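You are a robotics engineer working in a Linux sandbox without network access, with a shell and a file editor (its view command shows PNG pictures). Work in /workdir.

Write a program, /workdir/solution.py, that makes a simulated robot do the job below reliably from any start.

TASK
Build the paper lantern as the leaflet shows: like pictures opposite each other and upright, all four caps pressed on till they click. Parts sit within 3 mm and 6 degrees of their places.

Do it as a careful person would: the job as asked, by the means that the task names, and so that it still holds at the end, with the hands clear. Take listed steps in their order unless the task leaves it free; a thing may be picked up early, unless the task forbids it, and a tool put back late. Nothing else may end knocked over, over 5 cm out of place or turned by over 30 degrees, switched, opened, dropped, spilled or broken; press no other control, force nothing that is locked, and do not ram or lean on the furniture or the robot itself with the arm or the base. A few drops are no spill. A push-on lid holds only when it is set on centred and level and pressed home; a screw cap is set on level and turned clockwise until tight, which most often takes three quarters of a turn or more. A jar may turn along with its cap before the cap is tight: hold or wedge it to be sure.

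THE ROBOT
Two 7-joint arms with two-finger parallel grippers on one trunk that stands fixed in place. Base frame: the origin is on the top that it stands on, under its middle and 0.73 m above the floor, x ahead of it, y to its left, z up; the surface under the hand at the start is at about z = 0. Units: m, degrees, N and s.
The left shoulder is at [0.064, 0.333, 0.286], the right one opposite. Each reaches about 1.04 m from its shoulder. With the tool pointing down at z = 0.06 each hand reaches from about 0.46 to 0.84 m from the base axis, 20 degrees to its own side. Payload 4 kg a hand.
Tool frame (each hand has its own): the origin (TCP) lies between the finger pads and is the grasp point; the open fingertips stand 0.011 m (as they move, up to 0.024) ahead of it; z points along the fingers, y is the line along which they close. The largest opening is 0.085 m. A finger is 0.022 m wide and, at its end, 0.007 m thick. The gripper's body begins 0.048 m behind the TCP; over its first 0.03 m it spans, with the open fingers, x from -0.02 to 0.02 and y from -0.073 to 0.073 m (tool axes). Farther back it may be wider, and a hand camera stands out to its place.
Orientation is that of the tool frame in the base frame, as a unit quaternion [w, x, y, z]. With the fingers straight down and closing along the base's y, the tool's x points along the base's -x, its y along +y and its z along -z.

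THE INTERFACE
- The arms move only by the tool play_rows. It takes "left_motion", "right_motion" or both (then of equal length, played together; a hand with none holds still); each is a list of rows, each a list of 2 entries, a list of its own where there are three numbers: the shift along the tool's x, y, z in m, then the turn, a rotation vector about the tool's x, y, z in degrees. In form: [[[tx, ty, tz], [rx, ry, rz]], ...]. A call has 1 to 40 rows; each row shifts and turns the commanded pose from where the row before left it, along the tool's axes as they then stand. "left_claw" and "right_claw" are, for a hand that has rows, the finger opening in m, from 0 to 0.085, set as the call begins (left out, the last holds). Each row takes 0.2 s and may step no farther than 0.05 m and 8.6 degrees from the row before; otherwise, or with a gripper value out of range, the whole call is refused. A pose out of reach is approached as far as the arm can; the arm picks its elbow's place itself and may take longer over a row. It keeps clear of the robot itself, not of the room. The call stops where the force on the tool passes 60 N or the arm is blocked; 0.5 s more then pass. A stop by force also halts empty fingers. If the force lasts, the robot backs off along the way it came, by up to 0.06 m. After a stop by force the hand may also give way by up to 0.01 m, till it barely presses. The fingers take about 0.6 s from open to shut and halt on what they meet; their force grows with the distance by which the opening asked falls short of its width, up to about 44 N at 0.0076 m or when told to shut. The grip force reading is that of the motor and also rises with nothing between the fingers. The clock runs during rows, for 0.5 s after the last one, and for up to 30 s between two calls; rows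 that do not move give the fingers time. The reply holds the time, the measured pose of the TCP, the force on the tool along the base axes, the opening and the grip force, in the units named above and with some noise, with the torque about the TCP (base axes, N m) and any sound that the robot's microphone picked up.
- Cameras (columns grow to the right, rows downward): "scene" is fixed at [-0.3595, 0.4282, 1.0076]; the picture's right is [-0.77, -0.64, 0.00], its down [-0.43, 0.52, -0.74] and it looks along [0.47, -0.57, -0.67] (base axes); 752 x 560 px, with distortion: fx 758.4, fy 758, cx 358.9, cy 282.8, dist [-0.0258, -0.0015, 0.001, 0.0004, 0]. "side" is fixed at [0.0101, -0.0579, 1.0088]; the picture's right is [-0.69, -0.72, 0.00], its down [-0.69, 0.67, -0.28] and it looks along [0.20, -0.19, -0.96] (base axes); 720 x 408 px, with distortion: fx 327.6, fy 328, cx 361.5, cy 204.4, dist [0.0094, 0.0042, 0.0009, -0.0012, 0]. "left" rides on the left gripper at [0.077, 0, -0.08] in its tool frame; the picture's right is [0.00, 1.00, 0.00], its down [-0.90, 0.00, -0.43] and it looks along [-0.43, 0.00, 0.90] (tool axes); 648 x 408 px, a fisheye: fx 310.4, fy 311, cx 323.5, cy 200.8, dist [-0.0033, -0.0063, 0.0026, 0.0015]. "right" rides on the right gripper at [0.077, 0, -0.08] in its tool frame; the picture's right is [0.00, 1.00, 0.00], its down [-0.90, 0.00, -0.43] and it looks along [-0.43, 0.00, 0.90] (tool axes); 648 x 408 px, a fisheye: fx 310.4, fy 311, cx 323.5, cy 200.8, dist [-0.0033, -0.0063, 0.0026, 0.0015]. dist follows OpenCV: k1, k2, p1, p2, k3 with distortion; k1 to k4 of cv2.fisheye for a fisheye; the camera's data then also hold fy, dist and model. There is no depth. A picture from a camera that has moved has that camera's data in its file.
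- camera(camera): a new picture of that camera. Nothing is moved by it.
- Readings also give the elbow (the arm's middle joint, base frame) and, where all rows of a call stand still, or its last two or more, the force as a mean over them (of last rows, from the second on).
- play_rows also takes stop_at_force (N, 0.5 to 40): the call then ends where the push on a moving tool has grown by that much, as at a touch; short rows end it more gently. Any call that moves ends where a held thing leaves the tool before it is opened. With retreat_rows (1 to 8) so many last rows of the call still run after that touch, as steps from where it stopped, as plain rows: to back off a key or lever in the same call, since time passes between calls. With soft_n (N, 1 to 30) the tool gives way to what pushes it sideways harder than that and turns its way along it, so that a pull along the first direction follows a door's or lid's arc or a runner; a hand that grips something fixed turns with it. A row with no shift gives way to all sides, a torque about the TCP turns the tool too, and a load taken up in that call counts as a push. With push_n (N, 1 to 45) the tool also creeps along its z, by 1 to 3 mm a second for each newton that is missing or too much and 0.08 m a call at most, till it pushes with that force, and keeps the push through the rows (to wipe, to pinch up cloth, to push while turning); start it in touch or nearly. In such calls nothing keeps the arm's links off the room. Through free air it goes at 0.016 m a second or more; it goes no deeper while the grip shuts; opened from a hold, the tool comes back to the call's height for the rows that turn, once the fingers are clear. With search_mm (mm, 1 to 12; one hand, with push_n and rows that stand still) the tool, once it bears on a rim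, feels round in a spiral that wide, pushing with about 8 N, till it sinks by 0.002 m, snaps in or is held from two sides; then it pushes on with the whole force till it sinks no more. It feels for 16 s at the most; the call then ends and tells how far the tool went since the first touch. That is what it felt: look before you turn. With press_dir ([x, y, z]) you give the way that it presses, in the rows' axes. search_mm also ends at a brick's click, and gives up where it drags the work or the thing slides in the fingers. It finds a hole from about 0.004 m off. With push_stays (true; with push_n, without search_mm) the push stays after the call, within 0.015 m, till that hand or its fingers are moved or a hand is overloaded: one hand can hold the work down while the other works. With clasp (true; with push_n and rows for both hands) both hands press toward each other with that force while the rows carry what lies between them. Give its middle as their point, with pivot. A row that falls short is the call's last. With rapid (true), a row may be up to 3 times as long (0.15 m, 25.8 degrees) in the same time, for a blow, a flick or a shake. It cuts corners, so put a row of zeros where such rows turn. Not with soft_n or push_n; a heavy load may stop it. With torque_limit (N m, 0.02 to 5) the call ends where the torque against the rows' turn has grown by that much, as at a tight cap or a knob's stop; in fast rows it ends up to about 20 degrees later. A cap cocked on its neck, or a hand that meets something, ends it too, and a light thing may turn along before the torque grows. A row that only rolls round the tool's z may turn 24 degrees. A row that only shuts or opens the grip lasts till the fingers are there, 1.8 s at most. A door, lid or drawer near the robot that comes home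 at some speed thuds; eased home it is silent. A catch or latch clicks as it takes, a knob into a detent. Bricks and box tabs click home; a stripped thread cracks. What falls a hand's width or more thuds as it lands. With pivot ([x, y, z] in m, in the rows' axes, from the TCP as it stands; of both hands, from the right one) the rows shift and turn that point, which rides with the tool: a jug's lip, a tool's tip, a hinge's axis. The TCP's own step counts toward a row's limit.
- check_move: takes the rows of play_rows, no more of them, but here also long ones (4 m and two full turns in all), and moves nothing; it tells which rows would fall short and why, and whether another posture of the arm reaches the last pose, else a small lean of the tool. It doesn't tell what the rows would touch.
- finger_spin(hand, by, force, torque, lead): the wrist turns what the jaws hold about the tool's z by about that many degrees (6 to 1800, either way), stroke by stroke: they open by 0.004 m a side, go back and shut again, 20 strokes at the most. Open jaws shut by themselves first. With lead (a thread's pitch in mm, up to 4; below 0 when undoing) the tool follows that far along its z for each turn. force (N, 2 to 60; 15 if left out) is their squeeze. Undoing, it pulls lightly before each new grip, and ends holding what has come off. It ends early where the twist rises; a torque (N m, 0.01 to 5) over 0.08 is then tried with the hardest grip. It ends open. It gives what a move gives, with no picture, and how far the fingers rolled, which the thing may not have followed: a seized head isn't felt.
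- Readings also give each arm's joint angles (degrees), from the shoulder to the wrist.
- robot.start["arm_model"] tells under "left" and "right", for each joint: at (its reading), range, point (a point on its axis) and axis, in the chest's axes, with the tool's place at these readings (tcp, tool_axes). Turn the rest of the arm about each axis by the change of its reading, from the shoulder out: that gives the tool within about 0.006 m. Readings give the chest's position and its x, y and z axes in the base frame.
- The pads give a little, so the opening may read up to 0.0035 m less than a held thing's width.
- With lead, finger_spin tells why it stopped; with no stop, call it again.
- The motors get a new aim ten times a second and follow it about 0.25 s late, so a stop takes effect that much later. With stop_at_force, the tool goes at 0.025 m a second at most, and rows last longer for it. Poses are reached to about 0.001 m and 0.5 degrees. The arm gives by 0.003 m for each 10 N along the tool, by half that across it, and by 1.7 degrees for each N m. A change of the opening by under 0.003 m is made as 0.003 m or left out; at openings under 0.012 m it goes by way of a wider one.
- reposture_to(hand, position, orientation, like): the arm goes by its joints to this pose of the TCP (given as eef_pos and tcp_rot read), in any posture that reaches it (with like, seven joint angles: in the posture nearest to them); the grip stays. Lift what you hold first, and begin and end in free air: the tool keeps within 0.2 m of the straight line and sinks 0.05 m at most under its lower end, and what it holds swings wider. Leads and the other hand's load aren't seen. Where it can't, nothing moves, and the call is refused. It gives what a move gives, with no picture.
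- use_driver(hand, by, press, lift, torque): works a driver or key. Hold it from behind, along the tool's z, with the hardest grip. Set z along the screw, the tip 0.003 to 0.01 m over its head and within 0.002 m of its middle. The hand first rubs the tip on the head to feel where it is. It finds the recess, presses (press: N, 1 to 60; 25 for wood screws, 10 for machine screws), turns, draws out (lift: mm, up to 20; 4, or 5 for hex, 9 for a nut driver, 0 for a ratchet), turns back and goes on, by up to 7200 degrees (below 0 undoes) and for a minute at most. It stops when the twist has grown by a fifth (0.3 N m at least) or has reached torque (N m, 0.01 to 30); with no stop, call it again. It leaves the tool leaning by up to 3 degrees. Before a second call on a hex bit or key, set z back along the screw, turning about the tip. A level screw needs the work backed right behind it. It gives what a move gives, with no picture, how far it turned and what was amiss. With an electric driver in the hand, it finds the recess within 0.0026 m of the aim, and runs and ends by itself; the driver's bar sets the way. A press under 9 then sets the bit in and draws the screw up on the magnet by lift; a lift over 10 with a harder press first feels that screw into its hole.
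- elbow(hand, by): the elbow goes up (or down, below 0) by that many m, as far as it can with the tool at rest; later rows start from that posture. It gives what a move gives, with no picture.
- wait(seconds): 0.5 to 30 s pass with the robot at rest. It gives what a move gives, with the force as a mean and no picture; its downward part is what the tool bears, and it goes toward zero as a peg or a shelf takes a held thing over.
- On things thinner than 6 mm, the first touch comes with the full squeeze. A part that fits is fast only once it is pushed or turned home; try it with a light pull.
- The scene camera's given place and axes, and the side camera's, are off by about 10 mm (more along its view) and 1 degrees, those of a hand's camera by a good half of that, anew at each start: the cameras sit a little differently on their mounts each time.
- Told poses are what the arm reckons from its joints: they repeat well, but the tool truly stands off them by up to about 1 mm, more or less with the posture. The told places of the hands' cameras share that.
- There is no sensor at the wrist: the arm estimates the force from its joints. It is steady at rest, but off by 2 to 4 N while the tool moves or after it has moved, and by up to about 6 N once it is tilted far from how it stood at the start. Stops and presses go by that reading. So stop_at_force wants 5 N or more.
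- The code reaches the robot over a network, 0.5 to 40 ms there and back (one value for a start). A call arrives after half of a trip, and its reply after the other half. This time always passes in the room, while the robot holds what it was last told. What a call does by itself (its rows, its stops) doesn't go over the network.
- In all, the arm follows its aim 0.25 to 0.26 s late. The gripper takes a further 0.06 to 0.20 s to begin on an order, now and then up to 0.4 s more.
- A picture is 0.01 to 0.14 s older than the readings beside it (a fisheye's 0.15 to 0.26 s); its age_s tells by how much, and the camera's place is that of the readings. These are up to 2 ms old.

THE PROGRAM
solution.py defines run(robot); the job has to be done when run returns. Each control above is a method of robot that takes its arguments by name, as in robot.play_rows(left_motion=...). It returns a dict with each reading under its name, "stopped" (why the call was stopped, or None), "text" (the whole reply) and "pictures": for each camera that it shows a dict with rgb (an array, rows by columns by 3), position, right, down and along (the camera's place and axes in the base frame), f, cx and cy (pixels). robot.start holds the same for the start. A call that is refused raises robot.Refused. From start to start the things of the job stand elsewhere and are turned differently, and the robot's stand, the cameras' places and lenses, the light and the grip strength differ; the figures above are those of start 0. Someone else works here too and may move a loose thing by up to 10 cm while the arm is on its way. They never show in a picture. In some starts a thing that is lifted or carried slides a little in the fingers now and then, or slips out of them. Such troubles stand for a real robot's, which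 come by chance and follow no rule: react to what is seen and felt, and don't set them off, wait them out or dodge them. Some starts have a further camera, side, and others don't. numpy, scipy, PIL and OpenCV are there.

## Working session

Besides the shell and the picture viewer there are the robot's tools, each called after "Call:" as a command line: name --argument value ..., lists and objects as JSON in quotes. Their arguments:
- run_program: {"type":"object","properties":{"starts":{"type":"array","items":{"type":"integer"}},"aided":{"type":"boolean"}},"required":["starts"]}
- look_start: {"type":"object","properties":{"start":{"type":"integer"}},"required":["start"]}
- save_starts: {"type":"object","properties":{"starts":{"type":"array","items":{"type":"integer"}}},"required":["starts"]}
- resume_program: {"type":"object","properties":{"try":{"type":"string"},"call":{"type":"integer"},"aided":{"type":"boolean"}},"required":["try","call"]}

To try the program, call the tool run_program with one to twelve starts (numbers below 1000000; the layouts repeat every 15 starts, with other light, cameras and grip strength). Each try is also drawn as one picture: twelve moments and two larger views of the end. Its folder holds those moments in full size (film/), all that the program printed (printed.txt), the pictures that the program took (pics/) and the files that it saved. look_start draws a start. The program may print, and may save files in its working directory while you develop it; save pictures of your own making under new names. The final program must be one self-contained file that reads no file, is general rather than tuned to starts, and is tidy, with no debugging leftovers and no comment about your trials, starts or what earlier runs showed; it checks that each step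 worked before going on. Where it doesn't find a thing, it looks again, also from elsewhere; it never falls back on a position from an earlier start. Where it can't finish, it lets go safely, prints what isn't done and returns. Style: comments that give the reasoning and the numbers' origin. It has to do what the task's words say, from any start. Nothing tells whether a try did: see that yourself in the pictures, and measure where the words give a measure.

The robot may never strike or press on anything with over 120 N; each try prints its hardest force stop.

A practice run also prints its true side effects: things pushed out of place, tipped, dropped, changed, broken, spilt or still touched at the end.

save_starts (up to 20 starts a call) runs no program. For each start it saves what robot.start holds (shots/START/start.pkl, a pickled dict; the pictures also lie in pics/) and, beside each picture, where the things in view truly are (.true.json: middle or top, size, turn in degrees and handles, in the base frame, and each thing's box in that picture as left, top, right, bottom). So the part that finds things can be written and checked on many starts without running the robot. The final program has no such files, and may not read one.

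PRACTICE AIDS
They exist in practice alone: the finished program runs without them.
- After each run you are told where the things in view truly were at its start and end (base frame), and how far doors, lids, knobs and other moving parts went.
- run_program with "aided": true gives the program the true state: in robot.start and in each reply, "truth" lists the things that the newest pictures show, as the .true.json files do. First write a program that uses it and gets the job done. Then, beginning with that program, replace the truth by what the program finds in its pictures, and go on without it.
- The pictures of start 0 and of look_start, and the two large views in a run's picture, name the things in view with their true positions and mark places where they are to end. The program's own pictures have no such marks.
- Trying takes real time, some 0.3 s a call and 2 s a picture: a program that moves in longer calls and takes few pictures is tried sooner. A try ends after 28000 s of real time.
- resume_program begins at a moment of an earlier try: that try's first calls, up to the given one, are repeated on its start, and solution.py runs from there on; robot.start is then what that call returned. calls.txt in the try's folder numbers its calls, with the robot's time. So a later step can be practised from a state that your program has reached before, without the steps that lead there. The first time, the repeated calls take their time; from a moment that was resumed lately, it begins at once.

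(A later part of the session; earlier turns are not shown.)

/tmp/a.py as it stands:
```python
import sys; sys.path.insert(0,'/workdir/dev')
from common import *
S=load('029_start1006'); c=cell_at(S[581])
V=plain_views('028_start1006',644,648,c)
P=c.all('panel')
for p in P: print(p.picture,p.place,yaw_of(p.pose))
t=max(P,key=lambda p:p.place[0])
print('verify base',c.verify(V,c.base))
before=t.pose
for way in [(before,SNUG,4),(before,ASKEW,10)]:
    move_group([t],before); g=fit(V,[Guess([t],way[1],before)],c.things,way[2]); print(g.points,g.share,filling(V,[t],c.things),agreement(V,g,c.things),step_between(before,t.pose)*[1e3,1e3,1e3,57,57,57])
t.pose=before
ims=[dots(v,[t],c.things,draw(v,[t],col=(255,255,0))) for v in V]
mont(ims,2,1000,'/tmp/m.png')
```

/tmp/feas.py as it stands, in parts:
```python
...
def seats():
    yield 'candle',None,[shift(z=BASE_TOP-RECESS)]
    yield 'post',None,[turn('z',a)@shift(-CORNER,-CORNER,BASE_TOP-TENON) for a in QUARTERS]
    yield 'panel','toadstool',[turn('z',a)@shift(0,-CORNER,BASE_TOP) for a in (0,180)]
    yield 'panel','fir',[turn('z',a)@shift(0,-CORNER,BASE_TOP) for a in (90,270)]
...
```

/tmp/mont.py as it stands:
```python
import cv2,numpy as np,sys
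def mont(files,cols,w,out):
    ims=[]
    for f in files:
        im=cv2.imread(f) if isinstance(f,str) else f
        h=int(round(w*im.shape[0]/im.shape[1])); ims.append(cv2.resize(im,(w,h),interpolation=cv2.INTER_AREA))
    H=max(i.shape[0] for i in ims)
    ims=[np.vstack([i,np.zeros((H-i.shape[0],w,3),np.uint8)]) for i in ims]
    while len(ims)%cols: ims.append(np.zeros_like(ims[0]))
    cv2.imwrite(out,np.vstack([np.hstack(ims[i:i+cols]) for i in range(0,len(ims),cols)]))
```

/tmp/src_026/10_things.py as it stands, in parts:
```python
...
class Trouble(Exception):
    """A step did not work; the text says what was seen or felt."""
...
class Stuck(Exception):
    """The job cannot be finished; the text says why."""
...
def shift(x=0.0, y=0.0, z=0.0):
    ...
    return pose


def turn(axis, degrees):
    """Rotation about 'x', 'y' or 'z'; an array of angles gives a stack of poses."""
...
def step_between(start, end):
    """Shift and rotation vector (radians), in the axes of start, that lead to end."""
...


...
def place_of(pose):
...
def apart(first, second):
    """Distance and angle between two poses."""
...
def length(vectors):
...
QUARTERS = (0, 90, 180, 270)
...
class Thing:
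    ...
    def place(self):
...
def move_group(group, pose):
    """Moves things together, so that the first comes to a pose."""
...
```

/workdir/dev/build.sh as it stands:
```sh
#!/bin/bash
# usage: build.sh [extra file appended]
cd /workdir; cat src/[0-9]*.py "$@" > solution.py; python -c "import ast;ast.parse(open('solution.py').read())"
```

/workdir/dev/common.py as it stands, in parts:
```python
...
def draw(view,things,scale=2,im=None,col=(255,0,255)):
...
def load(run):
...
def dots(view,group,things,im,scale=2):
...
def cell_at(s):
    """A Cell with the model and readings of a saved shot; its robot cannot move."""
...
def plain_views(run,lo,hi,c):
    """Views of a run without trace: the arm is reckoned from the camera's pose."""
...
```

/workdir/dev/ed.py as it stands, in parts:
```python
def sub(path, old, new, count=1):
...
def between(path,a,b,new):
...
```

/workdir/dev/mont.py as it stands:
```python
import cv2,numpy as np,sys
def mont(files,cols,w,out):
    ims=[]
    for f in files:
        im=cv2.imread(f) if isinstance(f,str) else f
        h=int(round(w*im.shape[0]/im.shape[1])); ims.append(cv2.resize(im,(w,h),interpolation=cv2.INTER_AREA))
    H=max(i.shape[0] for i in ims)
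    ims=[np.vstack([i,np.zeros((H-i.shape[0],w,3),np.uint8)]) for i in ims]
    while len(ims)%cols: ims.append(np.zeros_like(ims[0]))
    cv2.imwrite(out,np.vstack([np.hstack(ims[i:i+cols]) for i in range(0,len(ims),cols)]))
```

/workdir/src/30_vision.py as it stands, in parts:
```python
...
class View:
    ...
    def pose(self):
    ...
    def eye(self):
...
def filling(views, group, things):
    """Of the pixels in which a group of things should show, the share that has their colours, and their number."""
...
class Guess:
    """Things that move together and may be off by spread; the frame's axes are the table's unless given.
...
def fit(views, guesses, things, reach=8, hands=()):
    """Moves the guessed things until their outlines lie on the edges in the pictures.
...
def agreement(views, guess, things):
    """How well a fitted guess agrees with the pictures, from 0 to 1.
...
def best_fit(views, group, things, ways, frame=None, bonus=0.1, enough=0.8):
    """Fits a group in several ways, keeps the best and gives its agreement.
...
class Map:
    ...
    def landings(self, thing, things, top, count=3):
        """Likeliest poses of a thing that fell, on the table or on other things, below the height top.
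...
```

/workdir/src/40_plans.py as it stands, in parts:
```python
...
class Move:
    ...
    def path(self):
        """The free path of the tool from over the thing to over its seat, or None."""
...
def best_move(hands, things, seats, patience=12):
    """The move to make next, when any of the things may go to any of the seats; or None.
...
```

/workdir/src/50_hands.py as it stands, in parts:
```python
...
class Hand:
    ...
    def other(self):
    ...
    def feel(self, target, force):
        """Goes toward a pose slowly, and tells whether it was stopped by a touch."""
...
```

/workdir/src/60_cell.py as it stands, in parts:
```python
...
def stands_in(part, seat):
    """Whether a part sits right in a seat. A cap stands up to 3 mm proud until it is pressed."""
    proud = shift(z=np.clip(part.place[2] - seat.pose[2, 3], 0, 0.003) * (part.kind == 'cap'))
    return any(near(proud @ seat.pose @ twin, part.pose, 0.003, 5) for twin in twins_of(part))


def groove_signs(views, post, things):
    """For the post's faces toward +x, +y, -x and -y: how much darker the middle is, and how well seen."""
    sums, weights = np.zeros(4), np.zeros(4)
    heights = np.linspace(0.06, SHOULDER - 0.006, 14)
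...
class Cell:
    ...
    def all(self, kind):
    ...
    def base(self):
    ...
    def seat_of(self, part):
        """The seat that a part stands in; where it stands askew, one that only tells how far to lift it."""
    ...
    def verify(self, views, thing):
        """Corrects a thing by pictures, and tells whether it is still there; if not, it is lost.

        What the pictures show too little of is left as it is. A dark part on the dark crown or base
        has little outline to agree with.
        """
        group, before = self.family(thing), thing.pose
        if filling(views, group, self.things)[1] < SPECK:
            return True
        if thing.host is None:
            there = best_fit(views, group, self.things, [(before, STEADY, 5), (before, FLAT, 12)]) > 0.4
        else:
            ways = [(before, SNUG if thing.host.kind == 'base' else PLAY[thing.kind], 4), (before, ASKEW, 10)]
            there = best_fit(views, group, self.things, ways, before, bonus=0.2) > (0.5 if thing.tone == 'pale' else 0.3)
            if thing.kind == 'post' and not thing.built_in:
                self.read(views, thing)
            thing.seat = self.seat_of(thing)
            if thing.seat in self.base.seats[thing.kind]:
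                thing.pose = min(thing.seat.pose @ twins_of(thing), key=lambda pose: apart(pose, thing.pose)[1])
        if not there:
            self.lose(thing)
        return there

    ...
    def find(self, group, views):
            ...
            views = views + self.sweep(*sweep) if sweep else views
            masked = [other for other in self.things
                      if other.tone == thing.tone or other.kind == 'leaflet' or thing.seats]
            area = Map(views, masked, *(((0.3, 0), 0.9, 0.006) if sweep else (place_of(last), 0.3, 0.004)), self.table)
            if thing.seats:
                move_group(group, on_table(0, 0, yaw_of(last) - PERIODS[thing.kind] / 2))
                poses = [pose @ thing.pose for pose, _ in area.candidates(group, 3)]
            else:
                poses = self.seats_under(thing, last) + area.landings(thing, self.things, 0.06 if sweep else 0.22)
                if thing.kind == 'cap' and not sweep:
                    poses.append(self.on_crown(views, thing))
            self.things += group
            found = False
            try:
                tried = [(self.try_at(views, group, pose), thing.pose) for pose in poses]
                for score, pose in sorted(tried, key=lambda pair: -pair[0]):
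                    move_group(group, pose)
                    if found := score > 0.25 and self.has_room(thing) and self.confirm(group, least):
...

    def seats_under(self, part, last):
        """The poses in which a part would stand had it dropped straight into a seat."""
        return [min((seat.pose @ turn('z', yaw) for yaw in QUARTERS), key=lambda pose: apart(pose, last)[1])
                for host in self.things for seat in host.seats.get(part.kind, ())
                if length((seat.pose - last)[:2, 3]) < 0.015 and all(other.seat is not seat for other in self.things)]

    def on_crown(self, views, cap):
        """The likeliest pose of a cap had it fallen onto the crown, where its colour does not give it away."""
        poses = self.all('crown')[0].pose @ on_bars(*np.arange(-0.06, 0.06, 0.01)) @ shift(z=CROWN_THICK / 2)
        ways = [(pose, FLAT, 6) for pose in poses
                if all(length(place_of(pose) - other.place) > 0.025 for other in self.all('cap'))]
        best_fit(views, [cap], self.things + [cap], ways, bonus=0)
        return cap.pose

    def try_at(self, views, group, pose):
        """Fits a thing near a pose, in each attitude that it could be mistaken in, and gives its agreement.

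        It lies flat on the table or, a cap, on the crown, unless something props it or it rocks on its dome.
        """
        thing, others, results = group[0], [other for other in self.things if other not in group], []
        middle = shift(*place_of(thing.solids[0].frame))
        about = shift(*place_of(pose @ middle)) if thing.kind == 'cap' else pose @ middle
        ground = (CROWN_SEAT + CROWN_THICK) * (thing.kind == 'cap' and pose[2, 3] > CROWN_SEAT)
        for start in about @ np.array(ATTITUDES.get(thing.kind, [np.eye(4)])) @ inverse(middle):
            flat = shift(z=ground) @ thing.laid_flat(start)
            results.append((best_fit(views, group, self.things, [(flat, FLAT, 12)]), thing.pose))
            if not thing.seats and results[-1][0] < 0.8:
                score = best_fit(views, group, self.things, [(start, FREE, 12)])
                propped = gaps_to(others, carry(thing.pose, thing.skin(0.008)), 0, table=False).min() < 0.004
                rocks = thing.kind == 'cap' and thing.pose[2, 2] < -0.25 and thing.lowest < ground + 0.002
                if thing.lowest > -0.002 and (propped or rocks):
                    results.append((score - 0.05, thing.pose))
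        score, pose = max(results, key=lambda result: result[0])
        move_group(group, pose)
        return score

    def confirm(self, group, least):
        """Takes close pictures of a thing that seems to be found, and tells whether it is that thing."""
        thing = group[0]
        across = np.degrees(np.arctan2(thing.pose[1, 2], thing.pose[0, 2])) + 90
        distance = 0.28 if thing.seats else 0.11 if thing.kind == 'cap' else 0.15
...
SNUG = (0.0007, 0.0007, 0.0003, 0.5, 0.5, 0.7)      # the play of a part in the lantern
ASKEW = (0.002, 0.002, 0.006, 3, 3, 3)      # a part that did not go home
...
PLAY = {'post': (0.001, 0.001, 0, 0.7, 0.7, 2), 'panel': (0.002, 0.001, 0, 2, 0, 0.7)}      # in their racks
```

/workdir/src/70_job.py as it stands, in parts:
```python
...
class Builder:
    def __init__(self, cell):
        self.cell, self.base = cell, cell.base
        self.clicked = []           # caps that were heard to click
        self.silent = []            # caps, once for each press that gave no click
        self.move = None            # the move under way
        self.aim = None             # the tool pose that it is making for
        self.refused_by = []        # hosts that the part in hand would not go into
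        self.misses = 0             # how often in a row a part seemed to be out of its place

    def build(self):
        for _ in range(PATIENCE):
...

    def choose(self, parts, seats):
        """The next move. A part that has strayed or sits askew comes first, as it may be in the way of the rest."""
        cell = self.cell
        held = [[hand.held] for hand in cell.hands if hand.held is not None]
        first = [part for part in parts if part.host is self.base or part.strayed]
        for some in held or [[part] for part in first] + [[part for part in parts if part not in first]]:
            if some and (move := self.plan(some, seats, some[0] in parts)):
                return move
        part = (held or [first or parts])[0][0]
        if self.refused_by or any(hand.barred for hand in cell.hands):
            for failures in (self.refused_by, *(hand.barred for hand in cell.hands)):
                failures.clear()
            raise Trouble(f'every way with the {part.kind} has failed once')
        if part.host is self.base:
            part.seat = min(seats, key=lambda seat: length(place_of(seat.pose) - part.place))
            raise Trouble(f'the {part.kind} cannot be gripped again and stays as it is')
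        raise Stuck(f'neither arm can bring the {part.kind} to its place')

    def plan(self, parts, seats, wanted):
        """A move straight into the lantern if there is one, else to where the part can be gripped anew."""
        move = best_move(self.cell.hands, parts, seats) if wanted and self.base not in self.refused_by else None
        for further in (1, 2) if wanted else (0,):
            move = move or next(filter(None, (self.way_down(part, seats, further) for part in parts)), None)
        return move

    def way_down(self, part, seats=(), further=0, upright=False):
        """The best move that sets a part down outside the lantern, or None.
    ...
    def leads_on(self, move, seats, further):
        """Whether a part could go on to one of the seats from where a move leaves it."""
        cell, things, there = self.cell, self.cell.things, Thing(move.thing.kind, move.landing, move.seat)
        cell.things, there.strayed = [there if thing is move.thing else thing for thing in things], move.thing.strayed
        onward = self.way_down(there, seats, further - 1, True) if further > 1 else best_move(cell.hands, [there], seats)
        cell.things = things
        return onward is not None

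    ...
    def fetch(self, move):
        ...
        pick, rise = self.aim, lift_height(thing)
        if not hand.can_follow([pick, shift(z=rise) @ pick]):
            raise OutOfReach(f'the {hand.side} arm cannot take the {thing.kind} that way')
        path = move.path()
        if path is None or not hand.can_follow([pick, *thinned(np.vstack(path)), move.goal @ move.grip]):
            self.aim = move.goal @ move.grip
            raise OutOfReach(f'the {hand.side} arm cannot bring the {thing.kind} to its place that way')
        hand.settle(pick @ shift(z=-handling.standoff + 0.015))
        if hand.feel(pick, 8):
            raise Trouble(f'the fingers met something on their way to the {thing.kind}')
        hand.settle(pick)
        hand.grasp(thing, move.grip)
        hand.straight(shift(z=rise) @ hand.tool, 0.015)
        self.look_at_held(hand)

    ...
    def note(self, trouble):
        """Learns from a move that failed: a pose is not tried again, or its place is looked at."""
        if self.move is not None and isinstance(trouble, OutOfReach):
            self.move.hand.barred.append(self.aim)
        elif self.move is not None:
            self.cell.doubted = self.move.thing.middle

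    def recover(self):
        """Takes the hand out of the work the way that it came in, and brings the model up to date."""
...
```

View /tmp/m.png

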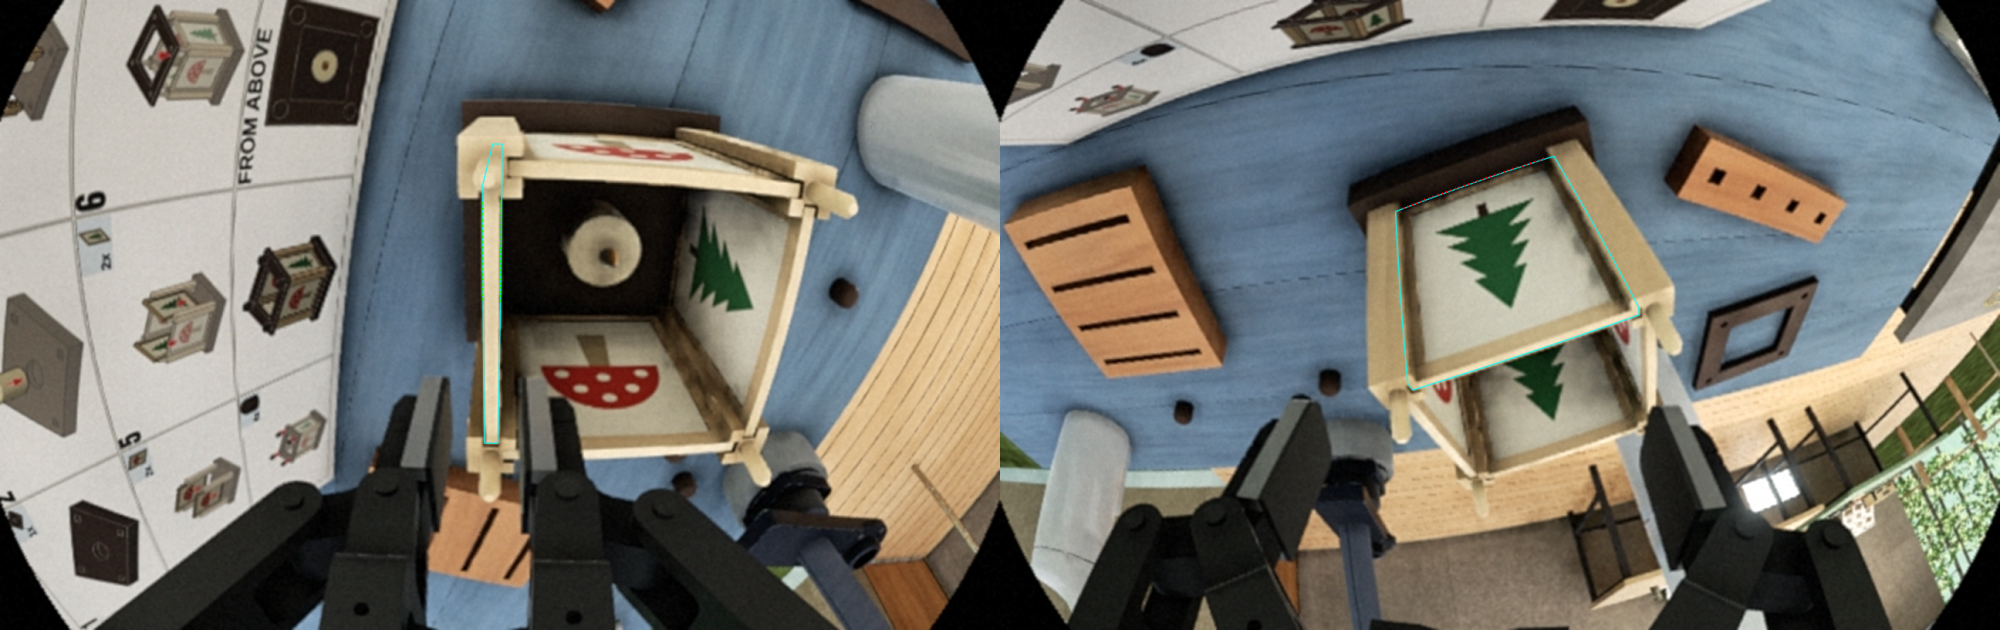

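```bash
cd /workdir && python - <<'E'
import sys; sys.path.insert(0,'dev')
from mont import mont
P='runs/028_start1006/pics/'
mont([P+x+'.png' for x in '676_right 680_right 684_right 689_right 714_right 740_right'.split()],3,640,'/tmp/m.png')
E
ls runs/028_start1006/film; cat runs/028_start1006/pics/689_right.json | head -50 | tr -d '\n ' 
```

```text
00_0s.png
01_53s.png
02_116s.png
03_193s.png
04_303s.png
05_472s.png
06_651s.png
07_849s.png
08_1048s.png
09_1296s.png
10_1594s.png
11_1911s.png
{"position":[0.325,-0.2282,0.3085],"right":[-0.9418,-0.3136,-0.1213],"down":[-0.3348,0.8412,0.4247],"along":[-0.0312,0.4405,-0.8972],"f":310.4,"cx":323.5,"cy":200.8,"fy":311.0,"dist":[-0.0033,-0.0063,0.0026,0.0015],"model":"fisheye","age_s":0.176}
```

View /tmp/m.png

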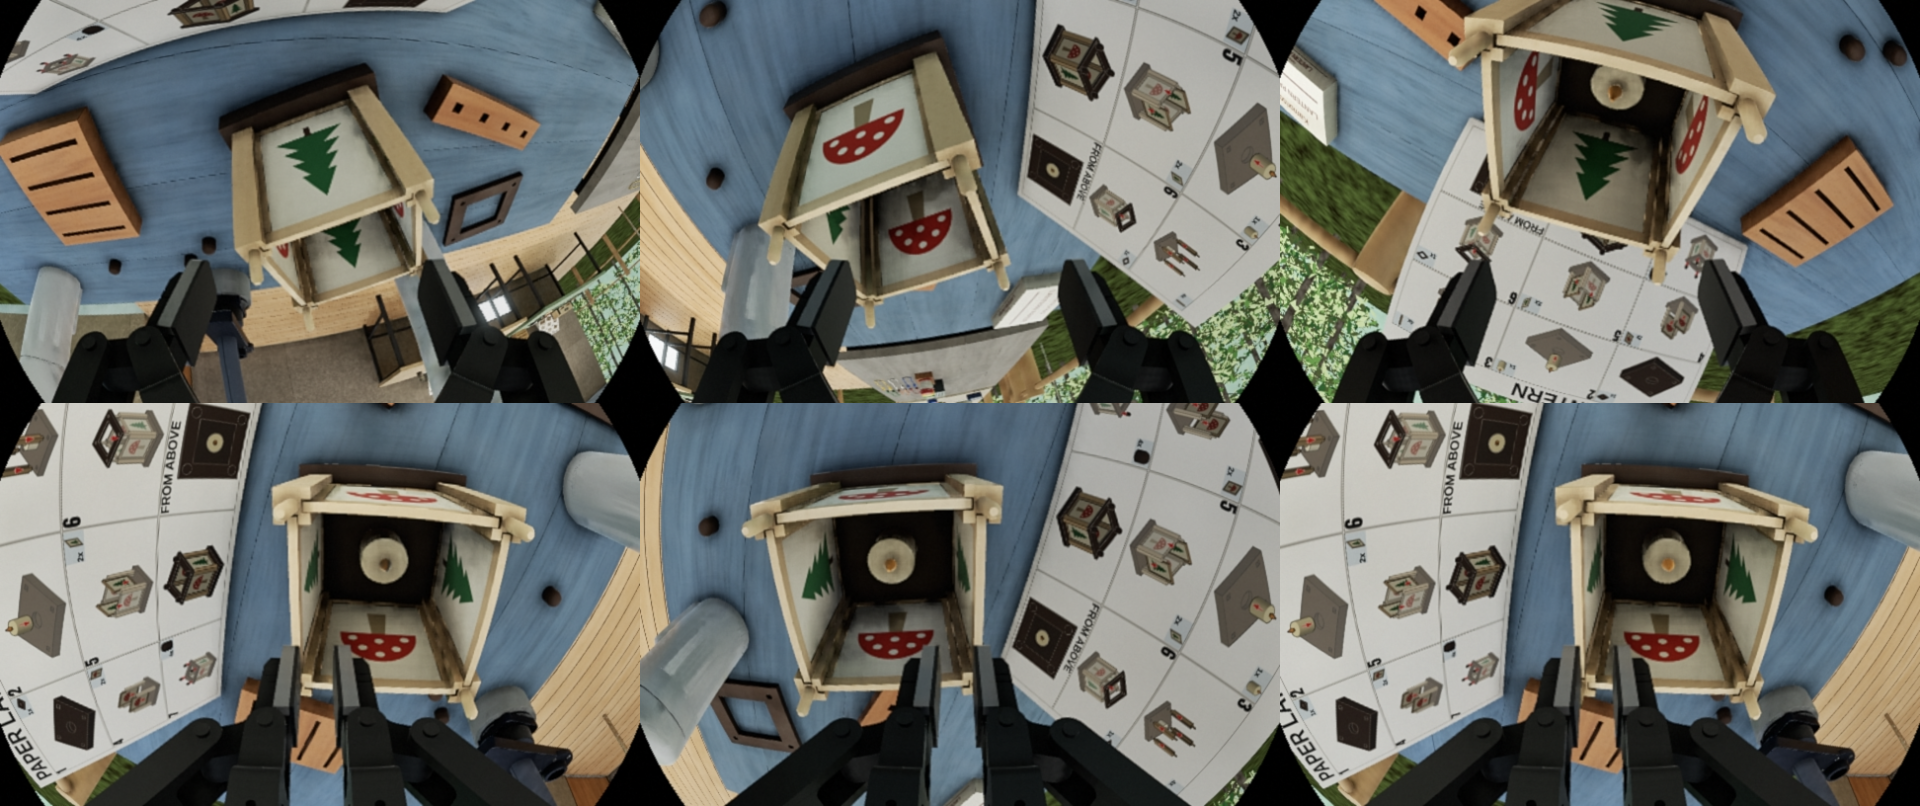

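```bash
cd /workdir && grep -c "does not sit right" runs/*/printed.txt | grep -v ":0"; grep -h "does not sit right\|not where it was put\|met something" runs/0[12][0-9]*/printed.txt | sort | uniq -c; grep -l "met something" runs/*/printed.txt | tr '\n' ' '; cat >> /tmp/a.py <<'E'
t.pose=before@shift(z=0.0031); t.seat=c.seat_of(t)
V=plain_views('028_start1006',656,668,c)
for x in [c.base]+c.all('panel'):
  before=x.pose
  for way in [(before,SNUG,4),(before,ASKEW,10)]:
    if x is c.base: continue
    move_group([x],before); g=fit(V,[Guess([x],way[1],before)],c.things,way[2]); print(x.place,g.points,g.share,filling(V,[x],c.things),agreement(V,g,c.things),step_between(before,x.pose)*[1e3,1e3,1e3,57,57,57])
  x.pose=before
ims=[dots(v,[t],c.things,draw(v,[t],col=(255,255,0))) for v in V]
mont(ims,2,1000,'/tmp/m.png')
E
OPENBLAS_NUM_THREADS=1 python /tmp/a.py
```

```text
runs/019_start25/printed.txt:1
runs/020_start31/printed.txt:1
runs/020_start34/printed.txt:1
runs/022_start45/printed.txt:1
runs/028_start1006/printed.txt:1
      1 Going on after this: the candle is not where it was put
      1 Going on after this: the cap does not sit right
      2 Going on after this: the cap is not where it was put
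     27 Going on after this: the fingers met something on their way to the panel
      4 Going on after this: the panel does not sit right
      2 Going on after this: the panel is not where it was put
      1 Going on after this: the post is not where it was put
runs/028_start1006/printed.txt toadstool [ 0.293 -0.218  0.026] 17.701572233103192
fir [ 0.22  -0.18   0.026] 107.70157223310329
fir [ 0.331 -0.145  0.026] 107.7015722331033
toadstool [ 0.258 -0.108  0.026] 17.70157223310318
verify base True
76 0.7105263157894737 (np.float32(0.9790823), np.float32(16239.9375)) 0.7020736394858942 [0.    0.022 0.044 0.202 0.004 0.03 ]
75 0.9333333333333333 (np.float32(0.9757803), np.float32(16874.04)) 0.901090951319094 [-0.001 -0.223  3.079 -0.033 -0.334  0.153]
[ 0.293 -0.218  0.026] 93 0.9032258064516129 (np.float32(0.9165032), np.float32(18704.0)) 0.8220755894978841 [ 0.     0.461  0.047 -0.135 -0.051 -0.04 ]
[ 0.293 -0.218  0.027] 93 0.9139784946236559 (np.float32(0.915488), np.float32(19152.0)) 0.8304123517238732 [ 0.     0.195  1.162 -0.812 -0.028  0.117]
[ 0.221 -0.18   0.026] 73 0.8082191780821918 (np.float32(0.9692719), np.float32(13716.142)) 0.782779077336758 [-0.    -0.085  0.017 -0.18   0.041  0.009]
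[ 0.221 -0.18   0.026] 72 0.8055555555555556 (np.float32(0.96861774), np.float32(13732.142)) 0.7798614602822523 [-0.    -0.189 -0.059 -0.237  0.122 -0.031]
[ 0.331 -0.145  0.029] 108 0.4351851851851852 (np.float32(0.954312), np.float32(21696.0)) 0.4336259909889154 [-0.    -0.188 -0.055 -0.047 -0.016  0.075]
[ 0.33  -0.146  0.026] 107 0.7102803738317757 (np.float32(0.953944), np.float32(20832.0)) 0.6821121895207768 [ 0.014  0.808 -3.204 -2.21  -0.002  0.437]
[ 0.258 -0.108  0.026] 49 1.0 (np.float32(0.9256887), np.float32(10219.796)) 0.9054918399724093 [-0.    -0.19   0.025 -0.043  0.003  0.055]
[ 0.258 -0.108  0.026] 49 1.0 (np.float32(0.92375237), np.float32(10309.334)) 0.9035977703874761 [-0.    -0.363  0.299  0.153  0.065  0.191]
```

View /tmp/m.png

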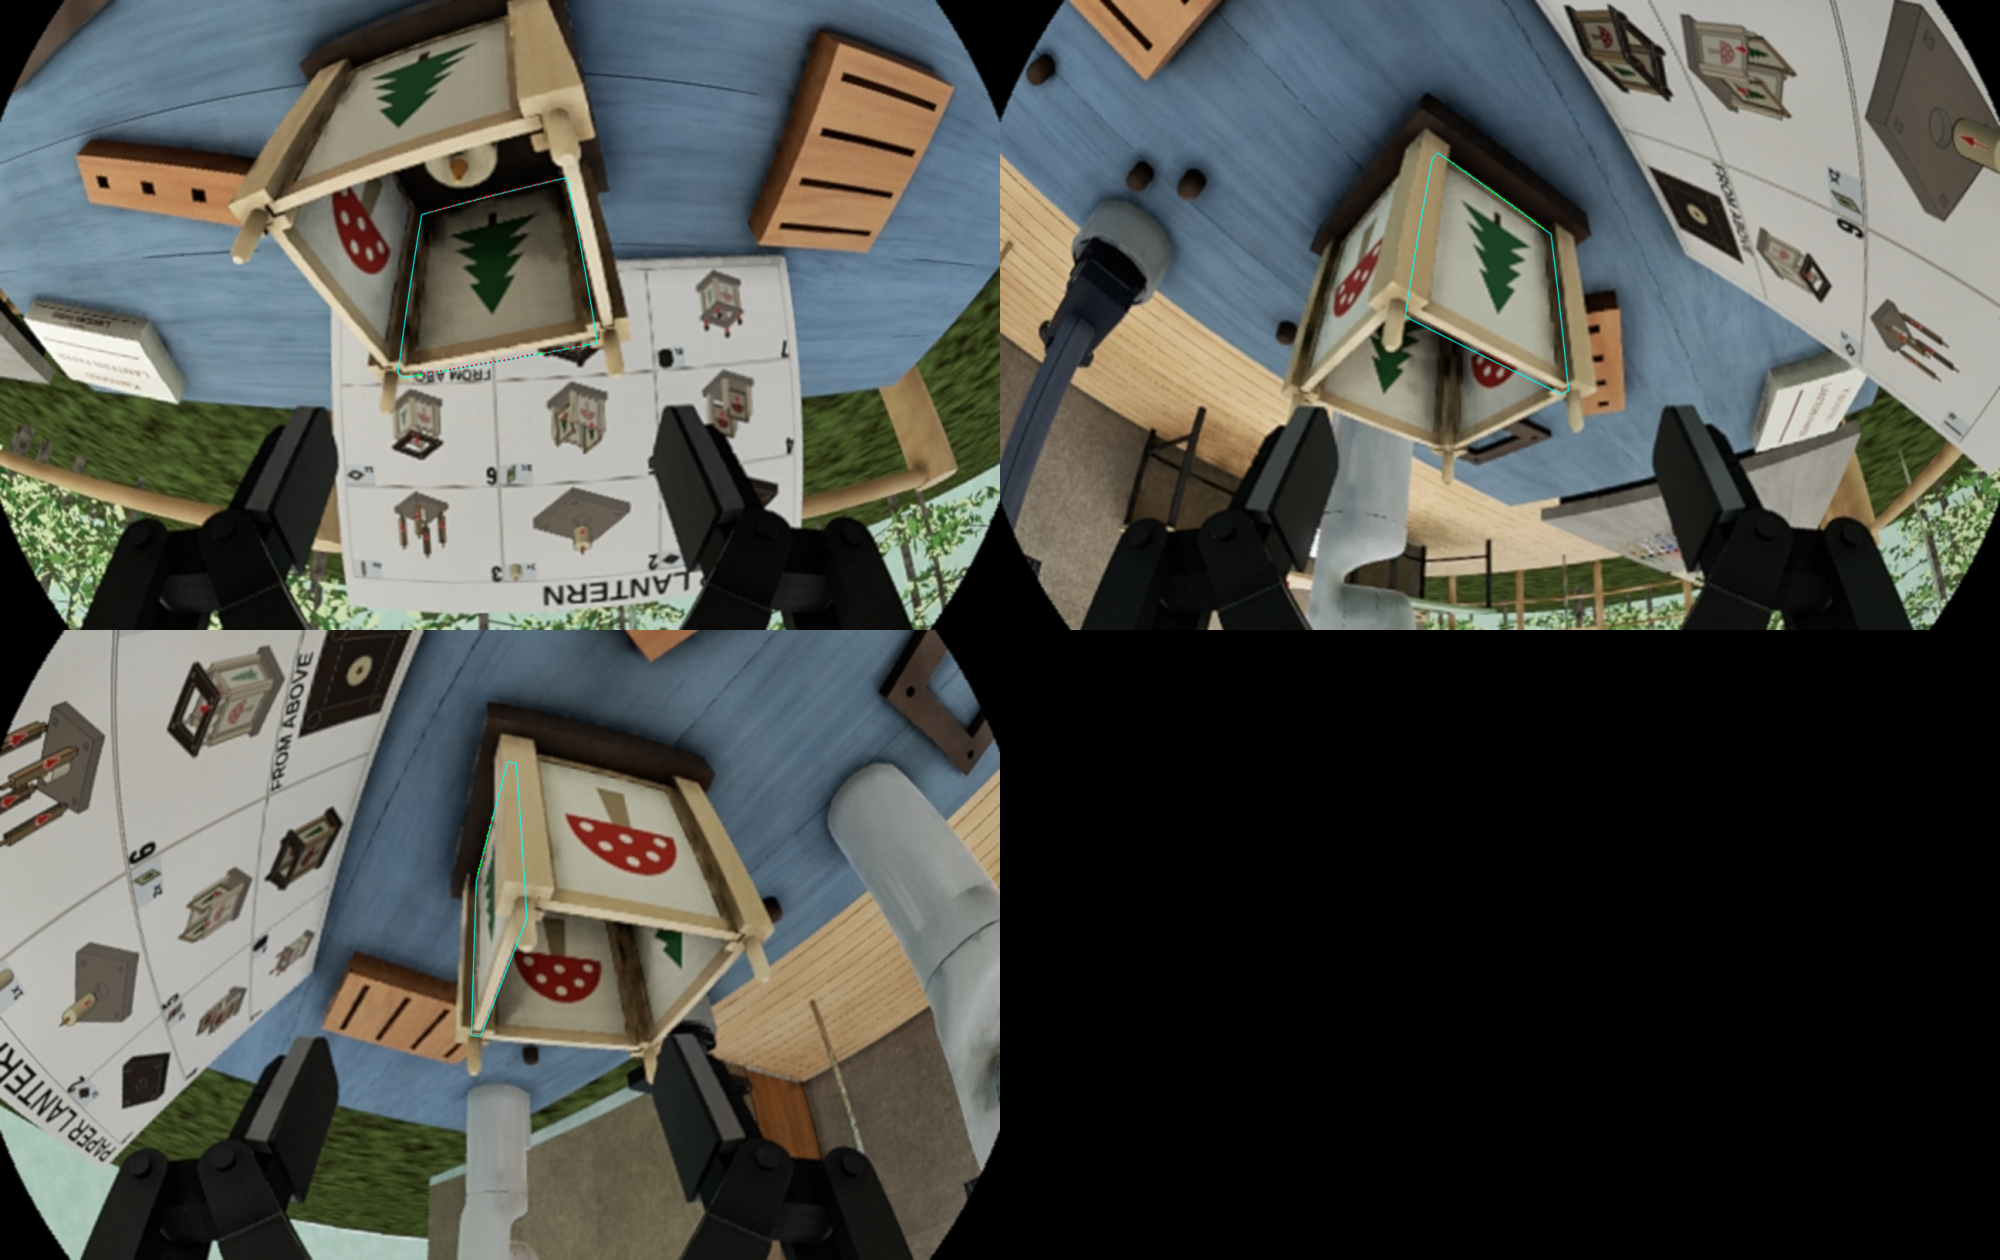

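```bash
cd /workdir && for r in 019_start25 020_start31 020_start34 022_start45; do echo == $r; grep -B4 -A14 "does not sit right" runs/$r/printed.txt | cut -c1-170 | grep -v CHECK; done
```

```text
== 019_start25
    [772] look_at_held cap(1) 0.76 by [0.  0.2 0.4] 0.0 err [1.  1.5 0.9] 0.5 t0 
    [772] look_at_held base(13) 0.54 by [ 1.2 -0.5  0. ] 0.3 err [-0.1  1.5  0.1] 0.2 t0 
    [788] best_fit base(14) 0.75 by [ 0.1 -0.3  0. ] 0.0 err [0.  1.3 0.1] 0.2 t0 
    [788] best_fit cap(1) 0.79 by [-0.2  0.7  2.9] 0.3 err [0.5 1.9 0.9] 0.2 t0 
Going on after this: the cap does not sit right
    [800] best_fit panel rack(1) 0.63 by [3.4 1.7 0. ] 0.2 
    [800] best_fit base(14) 0.74 by [-0.2 -0.2  0. ] 0.0 err [-0.2  1.1  0.1] 0.2 t0 
    [800] best_fit cap(1) 0.79 by [-0. -0.  0.] 0.0 err [0.2 1.7 0.9] 0.2 t0 
Cannot finish: neither arm can bring the cap to its place
Not done: put in 2 cap
END lantern base [0.221, -0.105, 0.013] -5.0 0
END battery candle [0.221, -0.104, 0.052] 144.0 0
END grooved post [0.167, -0.042, 0.097] -95.0 0
END grooved post [0.274, -0.168, 0.097] 85.0 0
END grooved post [0.157, -0.158, 0.097] -5.0 0
END grooved post [0.283, -0.052, 0.097] 178.0 0
END toadstool panel [0.279, -0.109, 0.091] -95.0 0
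END fir panel [0.224, -0.047, 0.091] -5.0 0
END toadstool panel [0.162, -0.099, 0.091] -95.0 0
== 020_start31
    [418] look_at_held panel(1) 0.96 by [-0.3  0.  -0. ] 0.3 err [ 0.2  0.7 -0.2] -0.5 t0 fir
    [418] look_at_held base(8) 0.88 by [ 0.2 -0.5 -0. ] 0.2 err [-0.  -0.4  0.1] -0.5 t0 
    [431] best_fit base(9) 0.81 by [0.5 0.4 0. ] 0.1 err [0.5 0.1 0.1] -0.4 t0 
    [431] best_fit panel(1) 0.85 by [ 0.3  0.1 -3.7] 0.3 err [ 0.5 -0.4 -3.7] -0.1 t0 fir
Going on after this: the panel does not sit right
    [443] best_fit post rack(1) 0.65 by [0.3 0.4 0. ] 0.0 
    [443] best_fit base(9) 0.73 by [-0.3 -0.2  0. ] 0.0 err [ 0.2 -0.2  0.1] -0.4 t0 
    [443] best_fit cap(1) 0.87 by [-0.2  0.1  0. ] 0.0 err [0.4 0.4 0. ] 0.0 t0 
    [443] best_fit cap(1) 0.83 by [-0.1  0.3  0. ] 0.0 err [-0.4 -0.1  0. ] -0.1 t0 
    [443] best_fit cap(1) 0.85 by [-0.   0.2  0. ] 0.0 err [0.1 0.4 0. ] -0.1 t0 
    [443] best_fit panel(1) 0.94 by [-0.1  0.2  4.8] 0.3 err [ 0.1 -0.4  1. ] -0.0 t0 fir
MOVE [443] t=580 right panel [0.252 0.14  0.006] cost 3 lean 0/0 cpu 0.2
    [451] fetch panel rack(2) 0.53 by [ 0.6 -1.4  0. ] 0.1 err [-2.7 -0.9  0. ] -0.4 t0 
    [451] fetch panel(1) 0.99 by [-0.1 -0.2 -0. ] 0.0 err [ 0.7 -0.8 -0. ] -0.4 t0 fir
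    [466] look_at_held panel(1) 0.99 by [-0.1  0.1 -0.1] 0.4 err [ 0.9 -0.5 -0.4] 0.0 t0 fir
    [470] look_at_held panel(1) 0.93 by [0.1 0.1 0.1] 0.1 err [ 0.4 -0.6 -0.4] -0.1 t0 fir
    [470] look_at_held base(9) 0.76 by [ 0.1 -0.7  0. ] 0.0 err [ 0.4 -0.9  0.1] -0.4 t0 
  [475] t=626.0 play_rows stopped in row 30 (right hand): the force on the tool change [] [0.3319, -0.145, 0.1503] F [0.2, -1.6, 2.3] 0.0051 30.8
    [486] best_fit base(10) 0.74 by [0.5 0.1 0. ] 0.1 err [ 0.8 -0.8  0.1] -0.5 t0 
== 020_start34
    [393] look_at_held panel(1) 0.91 by [-0.1 -0.1  0.1] 0.1 err [-0.5  0.4 -0.3] -0.2 t0 toadstool
    [393] look_at_held base(7) 0.82 by [-0.7 -0.   0. ] 0.1 err [-1.2 -0.3  0.1] -0.2 t0 
    [406] best_fit base(8) 0.63 by [ 0.7 -0.1  0. ] 0.1 err [-0.6 -0.4  0.1] -0.3 t0 
    [406] best_fit panel(1) 0.90 by [ 1.1 -0.8  4.4] 0.7 err [ 0.1 -0.7  4.4] -0.2 t0 toadstool
Going on after this: the panel does not sit right
    [418] best_fit panel rack(3) 0.72 by [-0.1 -0.1  0. ] 0.1 
    [418] best_fit base(8) 0.70 by [-0.4 -0.   0. ] 0.1 err [-1.  -0.5  0.1] -0.4 t0 
    [418] best_fit cap(1) 0.85 by [-0.2 -0.   0. ] 0.0 err [-0.2  0.2  0. ] -0.1 t0 
    [418] best_fit cap(1) 0.84 by [ 0.1 -0.3  0. ] 0.0 err [-0.2 -1.4  0. ] -0.1 t0 
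    [418] best_fit panel(1) 0.78 by [-0.4  0.7 -3.7] 0.7 err [-0.7 -0.   0.7] -0.0 t0 toadstool
    [418] best_fit panel(1) 0.95 by [-0.  0.  0.] 0.0 err [-0.9 -0.4 -0. ] -0.0 t0 fir
    [418] best_fit panel(1) 0.93 by [ 0.1  0.2 -0. ] 0.2 err [-0.9  0.5 -0. ] 0.1 t0 fir
MOVE [418] t=569 right panel [0.188 0.022 0.006] cost 90 lean 30/30 cpu 0.3
    [427] fetch panel rack(3) 0.70 by [ 0.1  0.2 -0. ] 0.0 err [-4.3 -0.2  0. ] -0.1 t0 
    [427] fetch panel(1) 0.97 by [ 0.  -0.1 -0. ] 0.1 err [-0.8 -0.3 -0. ] -0.0 t0 fir
    [442] look_at_held panel(1) 0.98 by [-0.2 -0.7  0.4] 0.7 err [-0.4 -1.1  0.9] 0.3 t0 fir
    [446] look_at_held panel(1) 0.48 by [-0.3 -0.2  0.2] 0.4 err [-0.5 -0.2  0.8] -0.6 t1 fir
    [446] look_at_held base(8) 0.73 by [1.  0.1 0. ] 0.1 err [-0.  -0.4  0.1] -0.5 t0 
    [459] best_fit base(9) 0.77 by [ 0.2 -0.   0. ] 0.1 err [ 0.2 -0.4  0.1] -0.4 t0 
== 022_start45
    [628] look_at_held panel(1) 0.97 by [-0.3 -0.1 -0. ] 0.0 err [-0.6 -0.2  1. ] 0.3 t0 fir
    [628] look_at_held base(9) 0.83 by [0.2 0.1 0. ] 0.0 err [-0.4 -1.   0.1] 0.3 t0 
    [654] check_part base(10) 0.78 by [0.2 0.1 0. ] 0.2 err [-0.1 -0.9  0.1] 0.5 t0 
    [654] check_part panel(1) 0.96 by [0.7 0.1 3. ] 0.1 err [-0.3  0.3  3. ] 0.5 t0 fir
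Going on after this: the panel does not sit right
    [669] review panel rack(1) 0.60 by [0.5 0.7 0. ] 0.0 
    [669] review base(10) 0.78 by [ 0.1 -0.1  0. ] 0.0 err [-0.  -1.   0.1] 0.4 t0 
    [669] review cap(1) 0.87 by [-0.8 -1.6  0. ] 0.0 err [ 0.  -0.3  0. ] -0.0 t0 
    [669] review cap(1) 0.86 by [-0.3 -0.3  0. ] 0.0 err [-0.4 -0.4  0. ] -0.2 t0 
    [669] review cap(1) 0.87 by [-0.3 -0.2  0. ] 0.0 err [-0.5 -0.4  0. ] 0.1 t0 
    [669] review panel(1) 0.72 by [ 0.4  0.2 -0. ] 0.3 err [0.2 0.3 3. ] 0.5 t0 fir
MOVE [669] t=1066 left panel [ 0.22  -0.213  0.029] to base cost 0 lean 0/0 cpu 0.1
    [673] fetch base(10) 0.73 by [-0.3 -0.1  0. ] 0.1 err [-0.3 -1.1  0.1] 0.3 t0 
    [673] fetch panel(1) 0.97 by [-0.2 -0.1  0. ] 0.2 err [-0.3  0.2  3. ] 0.3 t0 fir
  [686] t=1081.5 play_rows stopped in row 5 (left hand): the held thing left the tool;  [] [0.2193, -0.2128, 0.2244] F [-0.2, -1.1, 3.4] 0.0 19.4
Going on after this: the panel slipped out of the left hand
    [700] review panel rack(1) 0.60 by [-0.   0.1  0. ] 0.0 
    [700] review base(9) 0.64 by [0.  0.5 0. ] 0.0 err [-0.3 -0.6  0.1] 0.4 t0 
    [700] review cap(1) 0.49 by [-0.3 -0.   0. ] 0.0 err [-0.3 -0.4  0. ] -0.0 t0 
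```

```bash
cd /workdir && rm -rf /tmp/src_029 && cp -r src /tmp/src_029 && python - <<'E'
import sys; sys.path.insert(0,'dev')
from ed import *
sub(C,'''    """Whether a part sits right in a seat. A cap stands up to 3 mm proud until it is pressed."""
    proud = shift(z=np.clip(part.place[2] - seat.pose[2, 3], 0, 0.003) * (part.kind == 'cap'))
''','''    """Whether a part sits right in a seat.

    A cap stands up to 3 mm proud until it is pressed. A panel's foot lies in shade, which blurs its
    height by 5 mm; in its grooves it drops by its own weight.
    """
    leeway = {'cap': (0, 0.003), 'panel': (-0.005, 0.005)}.get(part.kind, (0, 0))
    proud = shift(z=np.clip(part.place[2] - seat.pose[2, 3], *leeway))
''')
sub(C,'''            ways = [(before, SNUG if thing.host.kind == 'base' else PLAY[thing.kind], 4), (before, ASKEW, 10)]
            there = best_fit(views, group, self.things, ways, before, bonus=0.2) > (0.5 if thing.tone == 'pale' else 0.3)
''','''            ways = self.ways_home(thing, before) if thing.host is self.base else [(before, PLAY[thing.kind], 4)]
            score = best_fit(views, group, self.things, ways + [(before, ASKEW, 10)], before, bonus=0.2)
            there = score > (0.5 if thing.tone == 'pale' else 0.3)
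''')
sub(C,'''                poses = self.seats_under(thing, last) + area.landings(thing, self.things, 0.06 if sweep else 0.22)
''','''                poses = [pose for pose, _, _ in self.ways_home(thing, last)]
                poses += area.landings(thing, self.things, 0.06 if sweep else 0.22)
''')
between(C,'    def seats_under(','    def on_crown(','''    def ways_home(self, part, pose):
        """Ways to fit a part had it dropped from a pose straight into a free seat."""
        return [(min(seat.pose @ turn('z', QUARTERS), key=lambda home: apart(home, pose)[1]),
                 SNUG if host is self.base else PLAY[part.kind], 4)
                for host in self.things for seat in host.seats.get(part.kind, ())
                if length((seat.pose - pose)[:2, 3]) < 0.015
                and all(other.seat is not seat for other in self.things if other is not part)]

''')
sub(C,'''        score, pose = max(results, key=lambda result: result[0])
        move_group(group, pose)
        return score
''','''        score, pose = max(results, key=lambda result: result[0])
        if ways := self.ways_home(thing, pose):
            seated = best_fit(views, group, self.things, ways, pose)
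            if seated > score - 0.15:       # a seat draws in what falls close to it
                return seated
        move_group(group, pose)
        return score
''')
E
cat dev/ed.py; grep -n "seats_under" src/*.py dev/*.py
```

```text
def sub(path, old, new, count=1):
    path='/workdir/src/'+path if not path.startswith(('/','dev')) else path
    s=open(path).read()
    assert s.count(old)>=1,(path,old[:70])
    open(path,'w').write(s.replace(old,new,count))
def between(path,a,b,new):
    path='/workdir/src/'+path if not path.startswith(('/','dev')) else path
    s=open(path).read(); i=s.index(a); j=s.index(b,i) if b else len(s)
    open(path,'w').write(s[:i]+new+s[j:])
T,A,V,P,H,C,J='10_things.py 20_arms.py 30_vision.py 40_plans.py 50_hands.py 60_cell.py 70_job.py'.split()
```

```bash
cd /workdir && python - <<'E'
import sys; sys.path.insert(0,'dev')
from ed import *
sub(J,'''        self.misses = 0             # how often in a row a part seemed to be out of its place
''','''        self.misses = 0             # how often in a row a part seemed to be out of its place
        self.missed = []            # parts, once for each time that the fingers went for them in vain
''')
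between(J,'    def choose(','    def plan(','''    def choose(self, parts, seats):
        """The next move. A part that has strayed or sits askew comes first, as it may be in the way of the rest."""
        cell = self.cell
        held = [[hand.held] for hand in cell.hands if hand.held is not None]
        first = [part for part in parts if part.host is self.base or part.strayed]
        for some in held or [[part] for part in first] + [[part for part in parts if part not in first]]:
            if some and some[0].host is self.base and self.missed.count(some[0]) > 2:
                self.leave(some[0], seats)
            if some and (move := self.plan(some, seats, some[0] in parts)):
                return move
        part = (held or [first or parts])[0][0]
        if self.refused_by or any(hand.barred for hand in cell.hands):
            for failures in (self.refused_by, *(hand.barred for hand in cell.hands)):
                failures.clear()
            raise Trouble(f'every way with the {part.kind} has failed once')
        if part.host is self.base:
            self.leave(part, seats)
        raise Stuck(f'neither arm can bring the {part.kind} to its place')

    def leave(self, part, seats):
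        """Gives up on a part that seems askew in the lantern; the last check tells whether it really is."""
        part.seat = min(seats, key=lambda seat: length(place_of(seat.pose) - part.place))
        raise Trouble(f'the {part.kind} cannot be gripped again and stays as it is')

''')
sub(J,'''        if hand.feel(pick, 8):
            raise Trouble''','''        if hand.feel(pick, 8):
            hand.barred.append(pick)
            raise Trouble''')
sub(J,'''            self.cell.doubted = self.move.thing.middle
''','''            self.cell.doubted = self.move.thing.middle
            self.missed += [self.move.thing] * (self.move.thing.host is self.base)
''')
sub(J,'''        onward = self.way_down(there, seats, further - 1, True) if further > 1 else best_move(cell.hands, [there], seats)
''','''        onward = (self.way_down(there, seats, further - 1, upright=True) if further > 1
                  else best_move(cell.hands, [there], seats))
''')
sub(J,'''# parts, once for each time that the fingers went for them in vain''','''# parts in the lantern, once for each time that they were gone for in vain''')
E
dev/build.sh; awk 'length>120' src/*.py
cat > /tmp/a.py <<'E'
import sys; sys.path.insert(0,'/workdir/dev')
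from common import *
S=load('029_start1006'); c=cell_at(S[581])
t=max(c.all('panel'),key=lambda p:p.place[0]); home=t.pose
V=plain_views('028_start1006',644,648,c)
print(c.verify(V,c.base),c.verify(V,t),t.seat in c.base.seats['panel'])
t.pose=home@shift(z=0.009); t.seat=c.seat_of(t); print(t.seat in c.base.seats['panel'])
V=plain_views('028_start1006',656,668,c)
print(c.verify(V,c.base),c.verify(V,t),t.seat in c.base.seats['panel'])
V=plain_views('028_start1006',672,684,c); t.seat=None
for d in (np.eye(4),turn('x',7)):
    print(c.try_at(V,[t],home@d),apart(home,t.pose))
E
OPENBLAS_NUM_THREADS=1 python /tmp/a.py;  python - <<'E'
import sys; sys.path.insert(0,'/workdir/dev')
from mont import mont
import glob,os
F=sorted(glob.glob('/workdir/runs/028_start1001/pics/*t.png'),key=lambda f:int(os.path.basename(f).split('_')[0]))
F=[f for f in F if int(os.path.basename(f).split('_')[0])>=630]; print([os.path.basename(f)[:-4] for f in F])
mont(F[:12],3,640,'/tmp/m.png')
E
```

```text
True True True
False
True True True
0.6981497287750243 (np.float64(0.0065748003077771905), np.float64(7.137284620538417))
0.5046195551126945 (np.float64(0.0003114646695241109), np.float64(0.0355913317068263))
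['644_right', '653_right', '660_right', '664_right', '673_left', '681_left', '685_left', '689_left', '693_left', '697_left', '701_left', '705_left', '710_right', '716_right', '720_right', '724_right', '730_left', '738_left', '742_left', '746_left', '750_left', '754_left', '758_left', '762_left', '767_right', '771_right', '775_right', '780_right', '786_left', '793_left', '798_left', '802_left', '806_left', '810_left', '814_left', '818_left', '823_left', '828_right', '833_right', '837_right', '842_right', '846_right', '851_left', '855_left', '860_left', '867_left']
```

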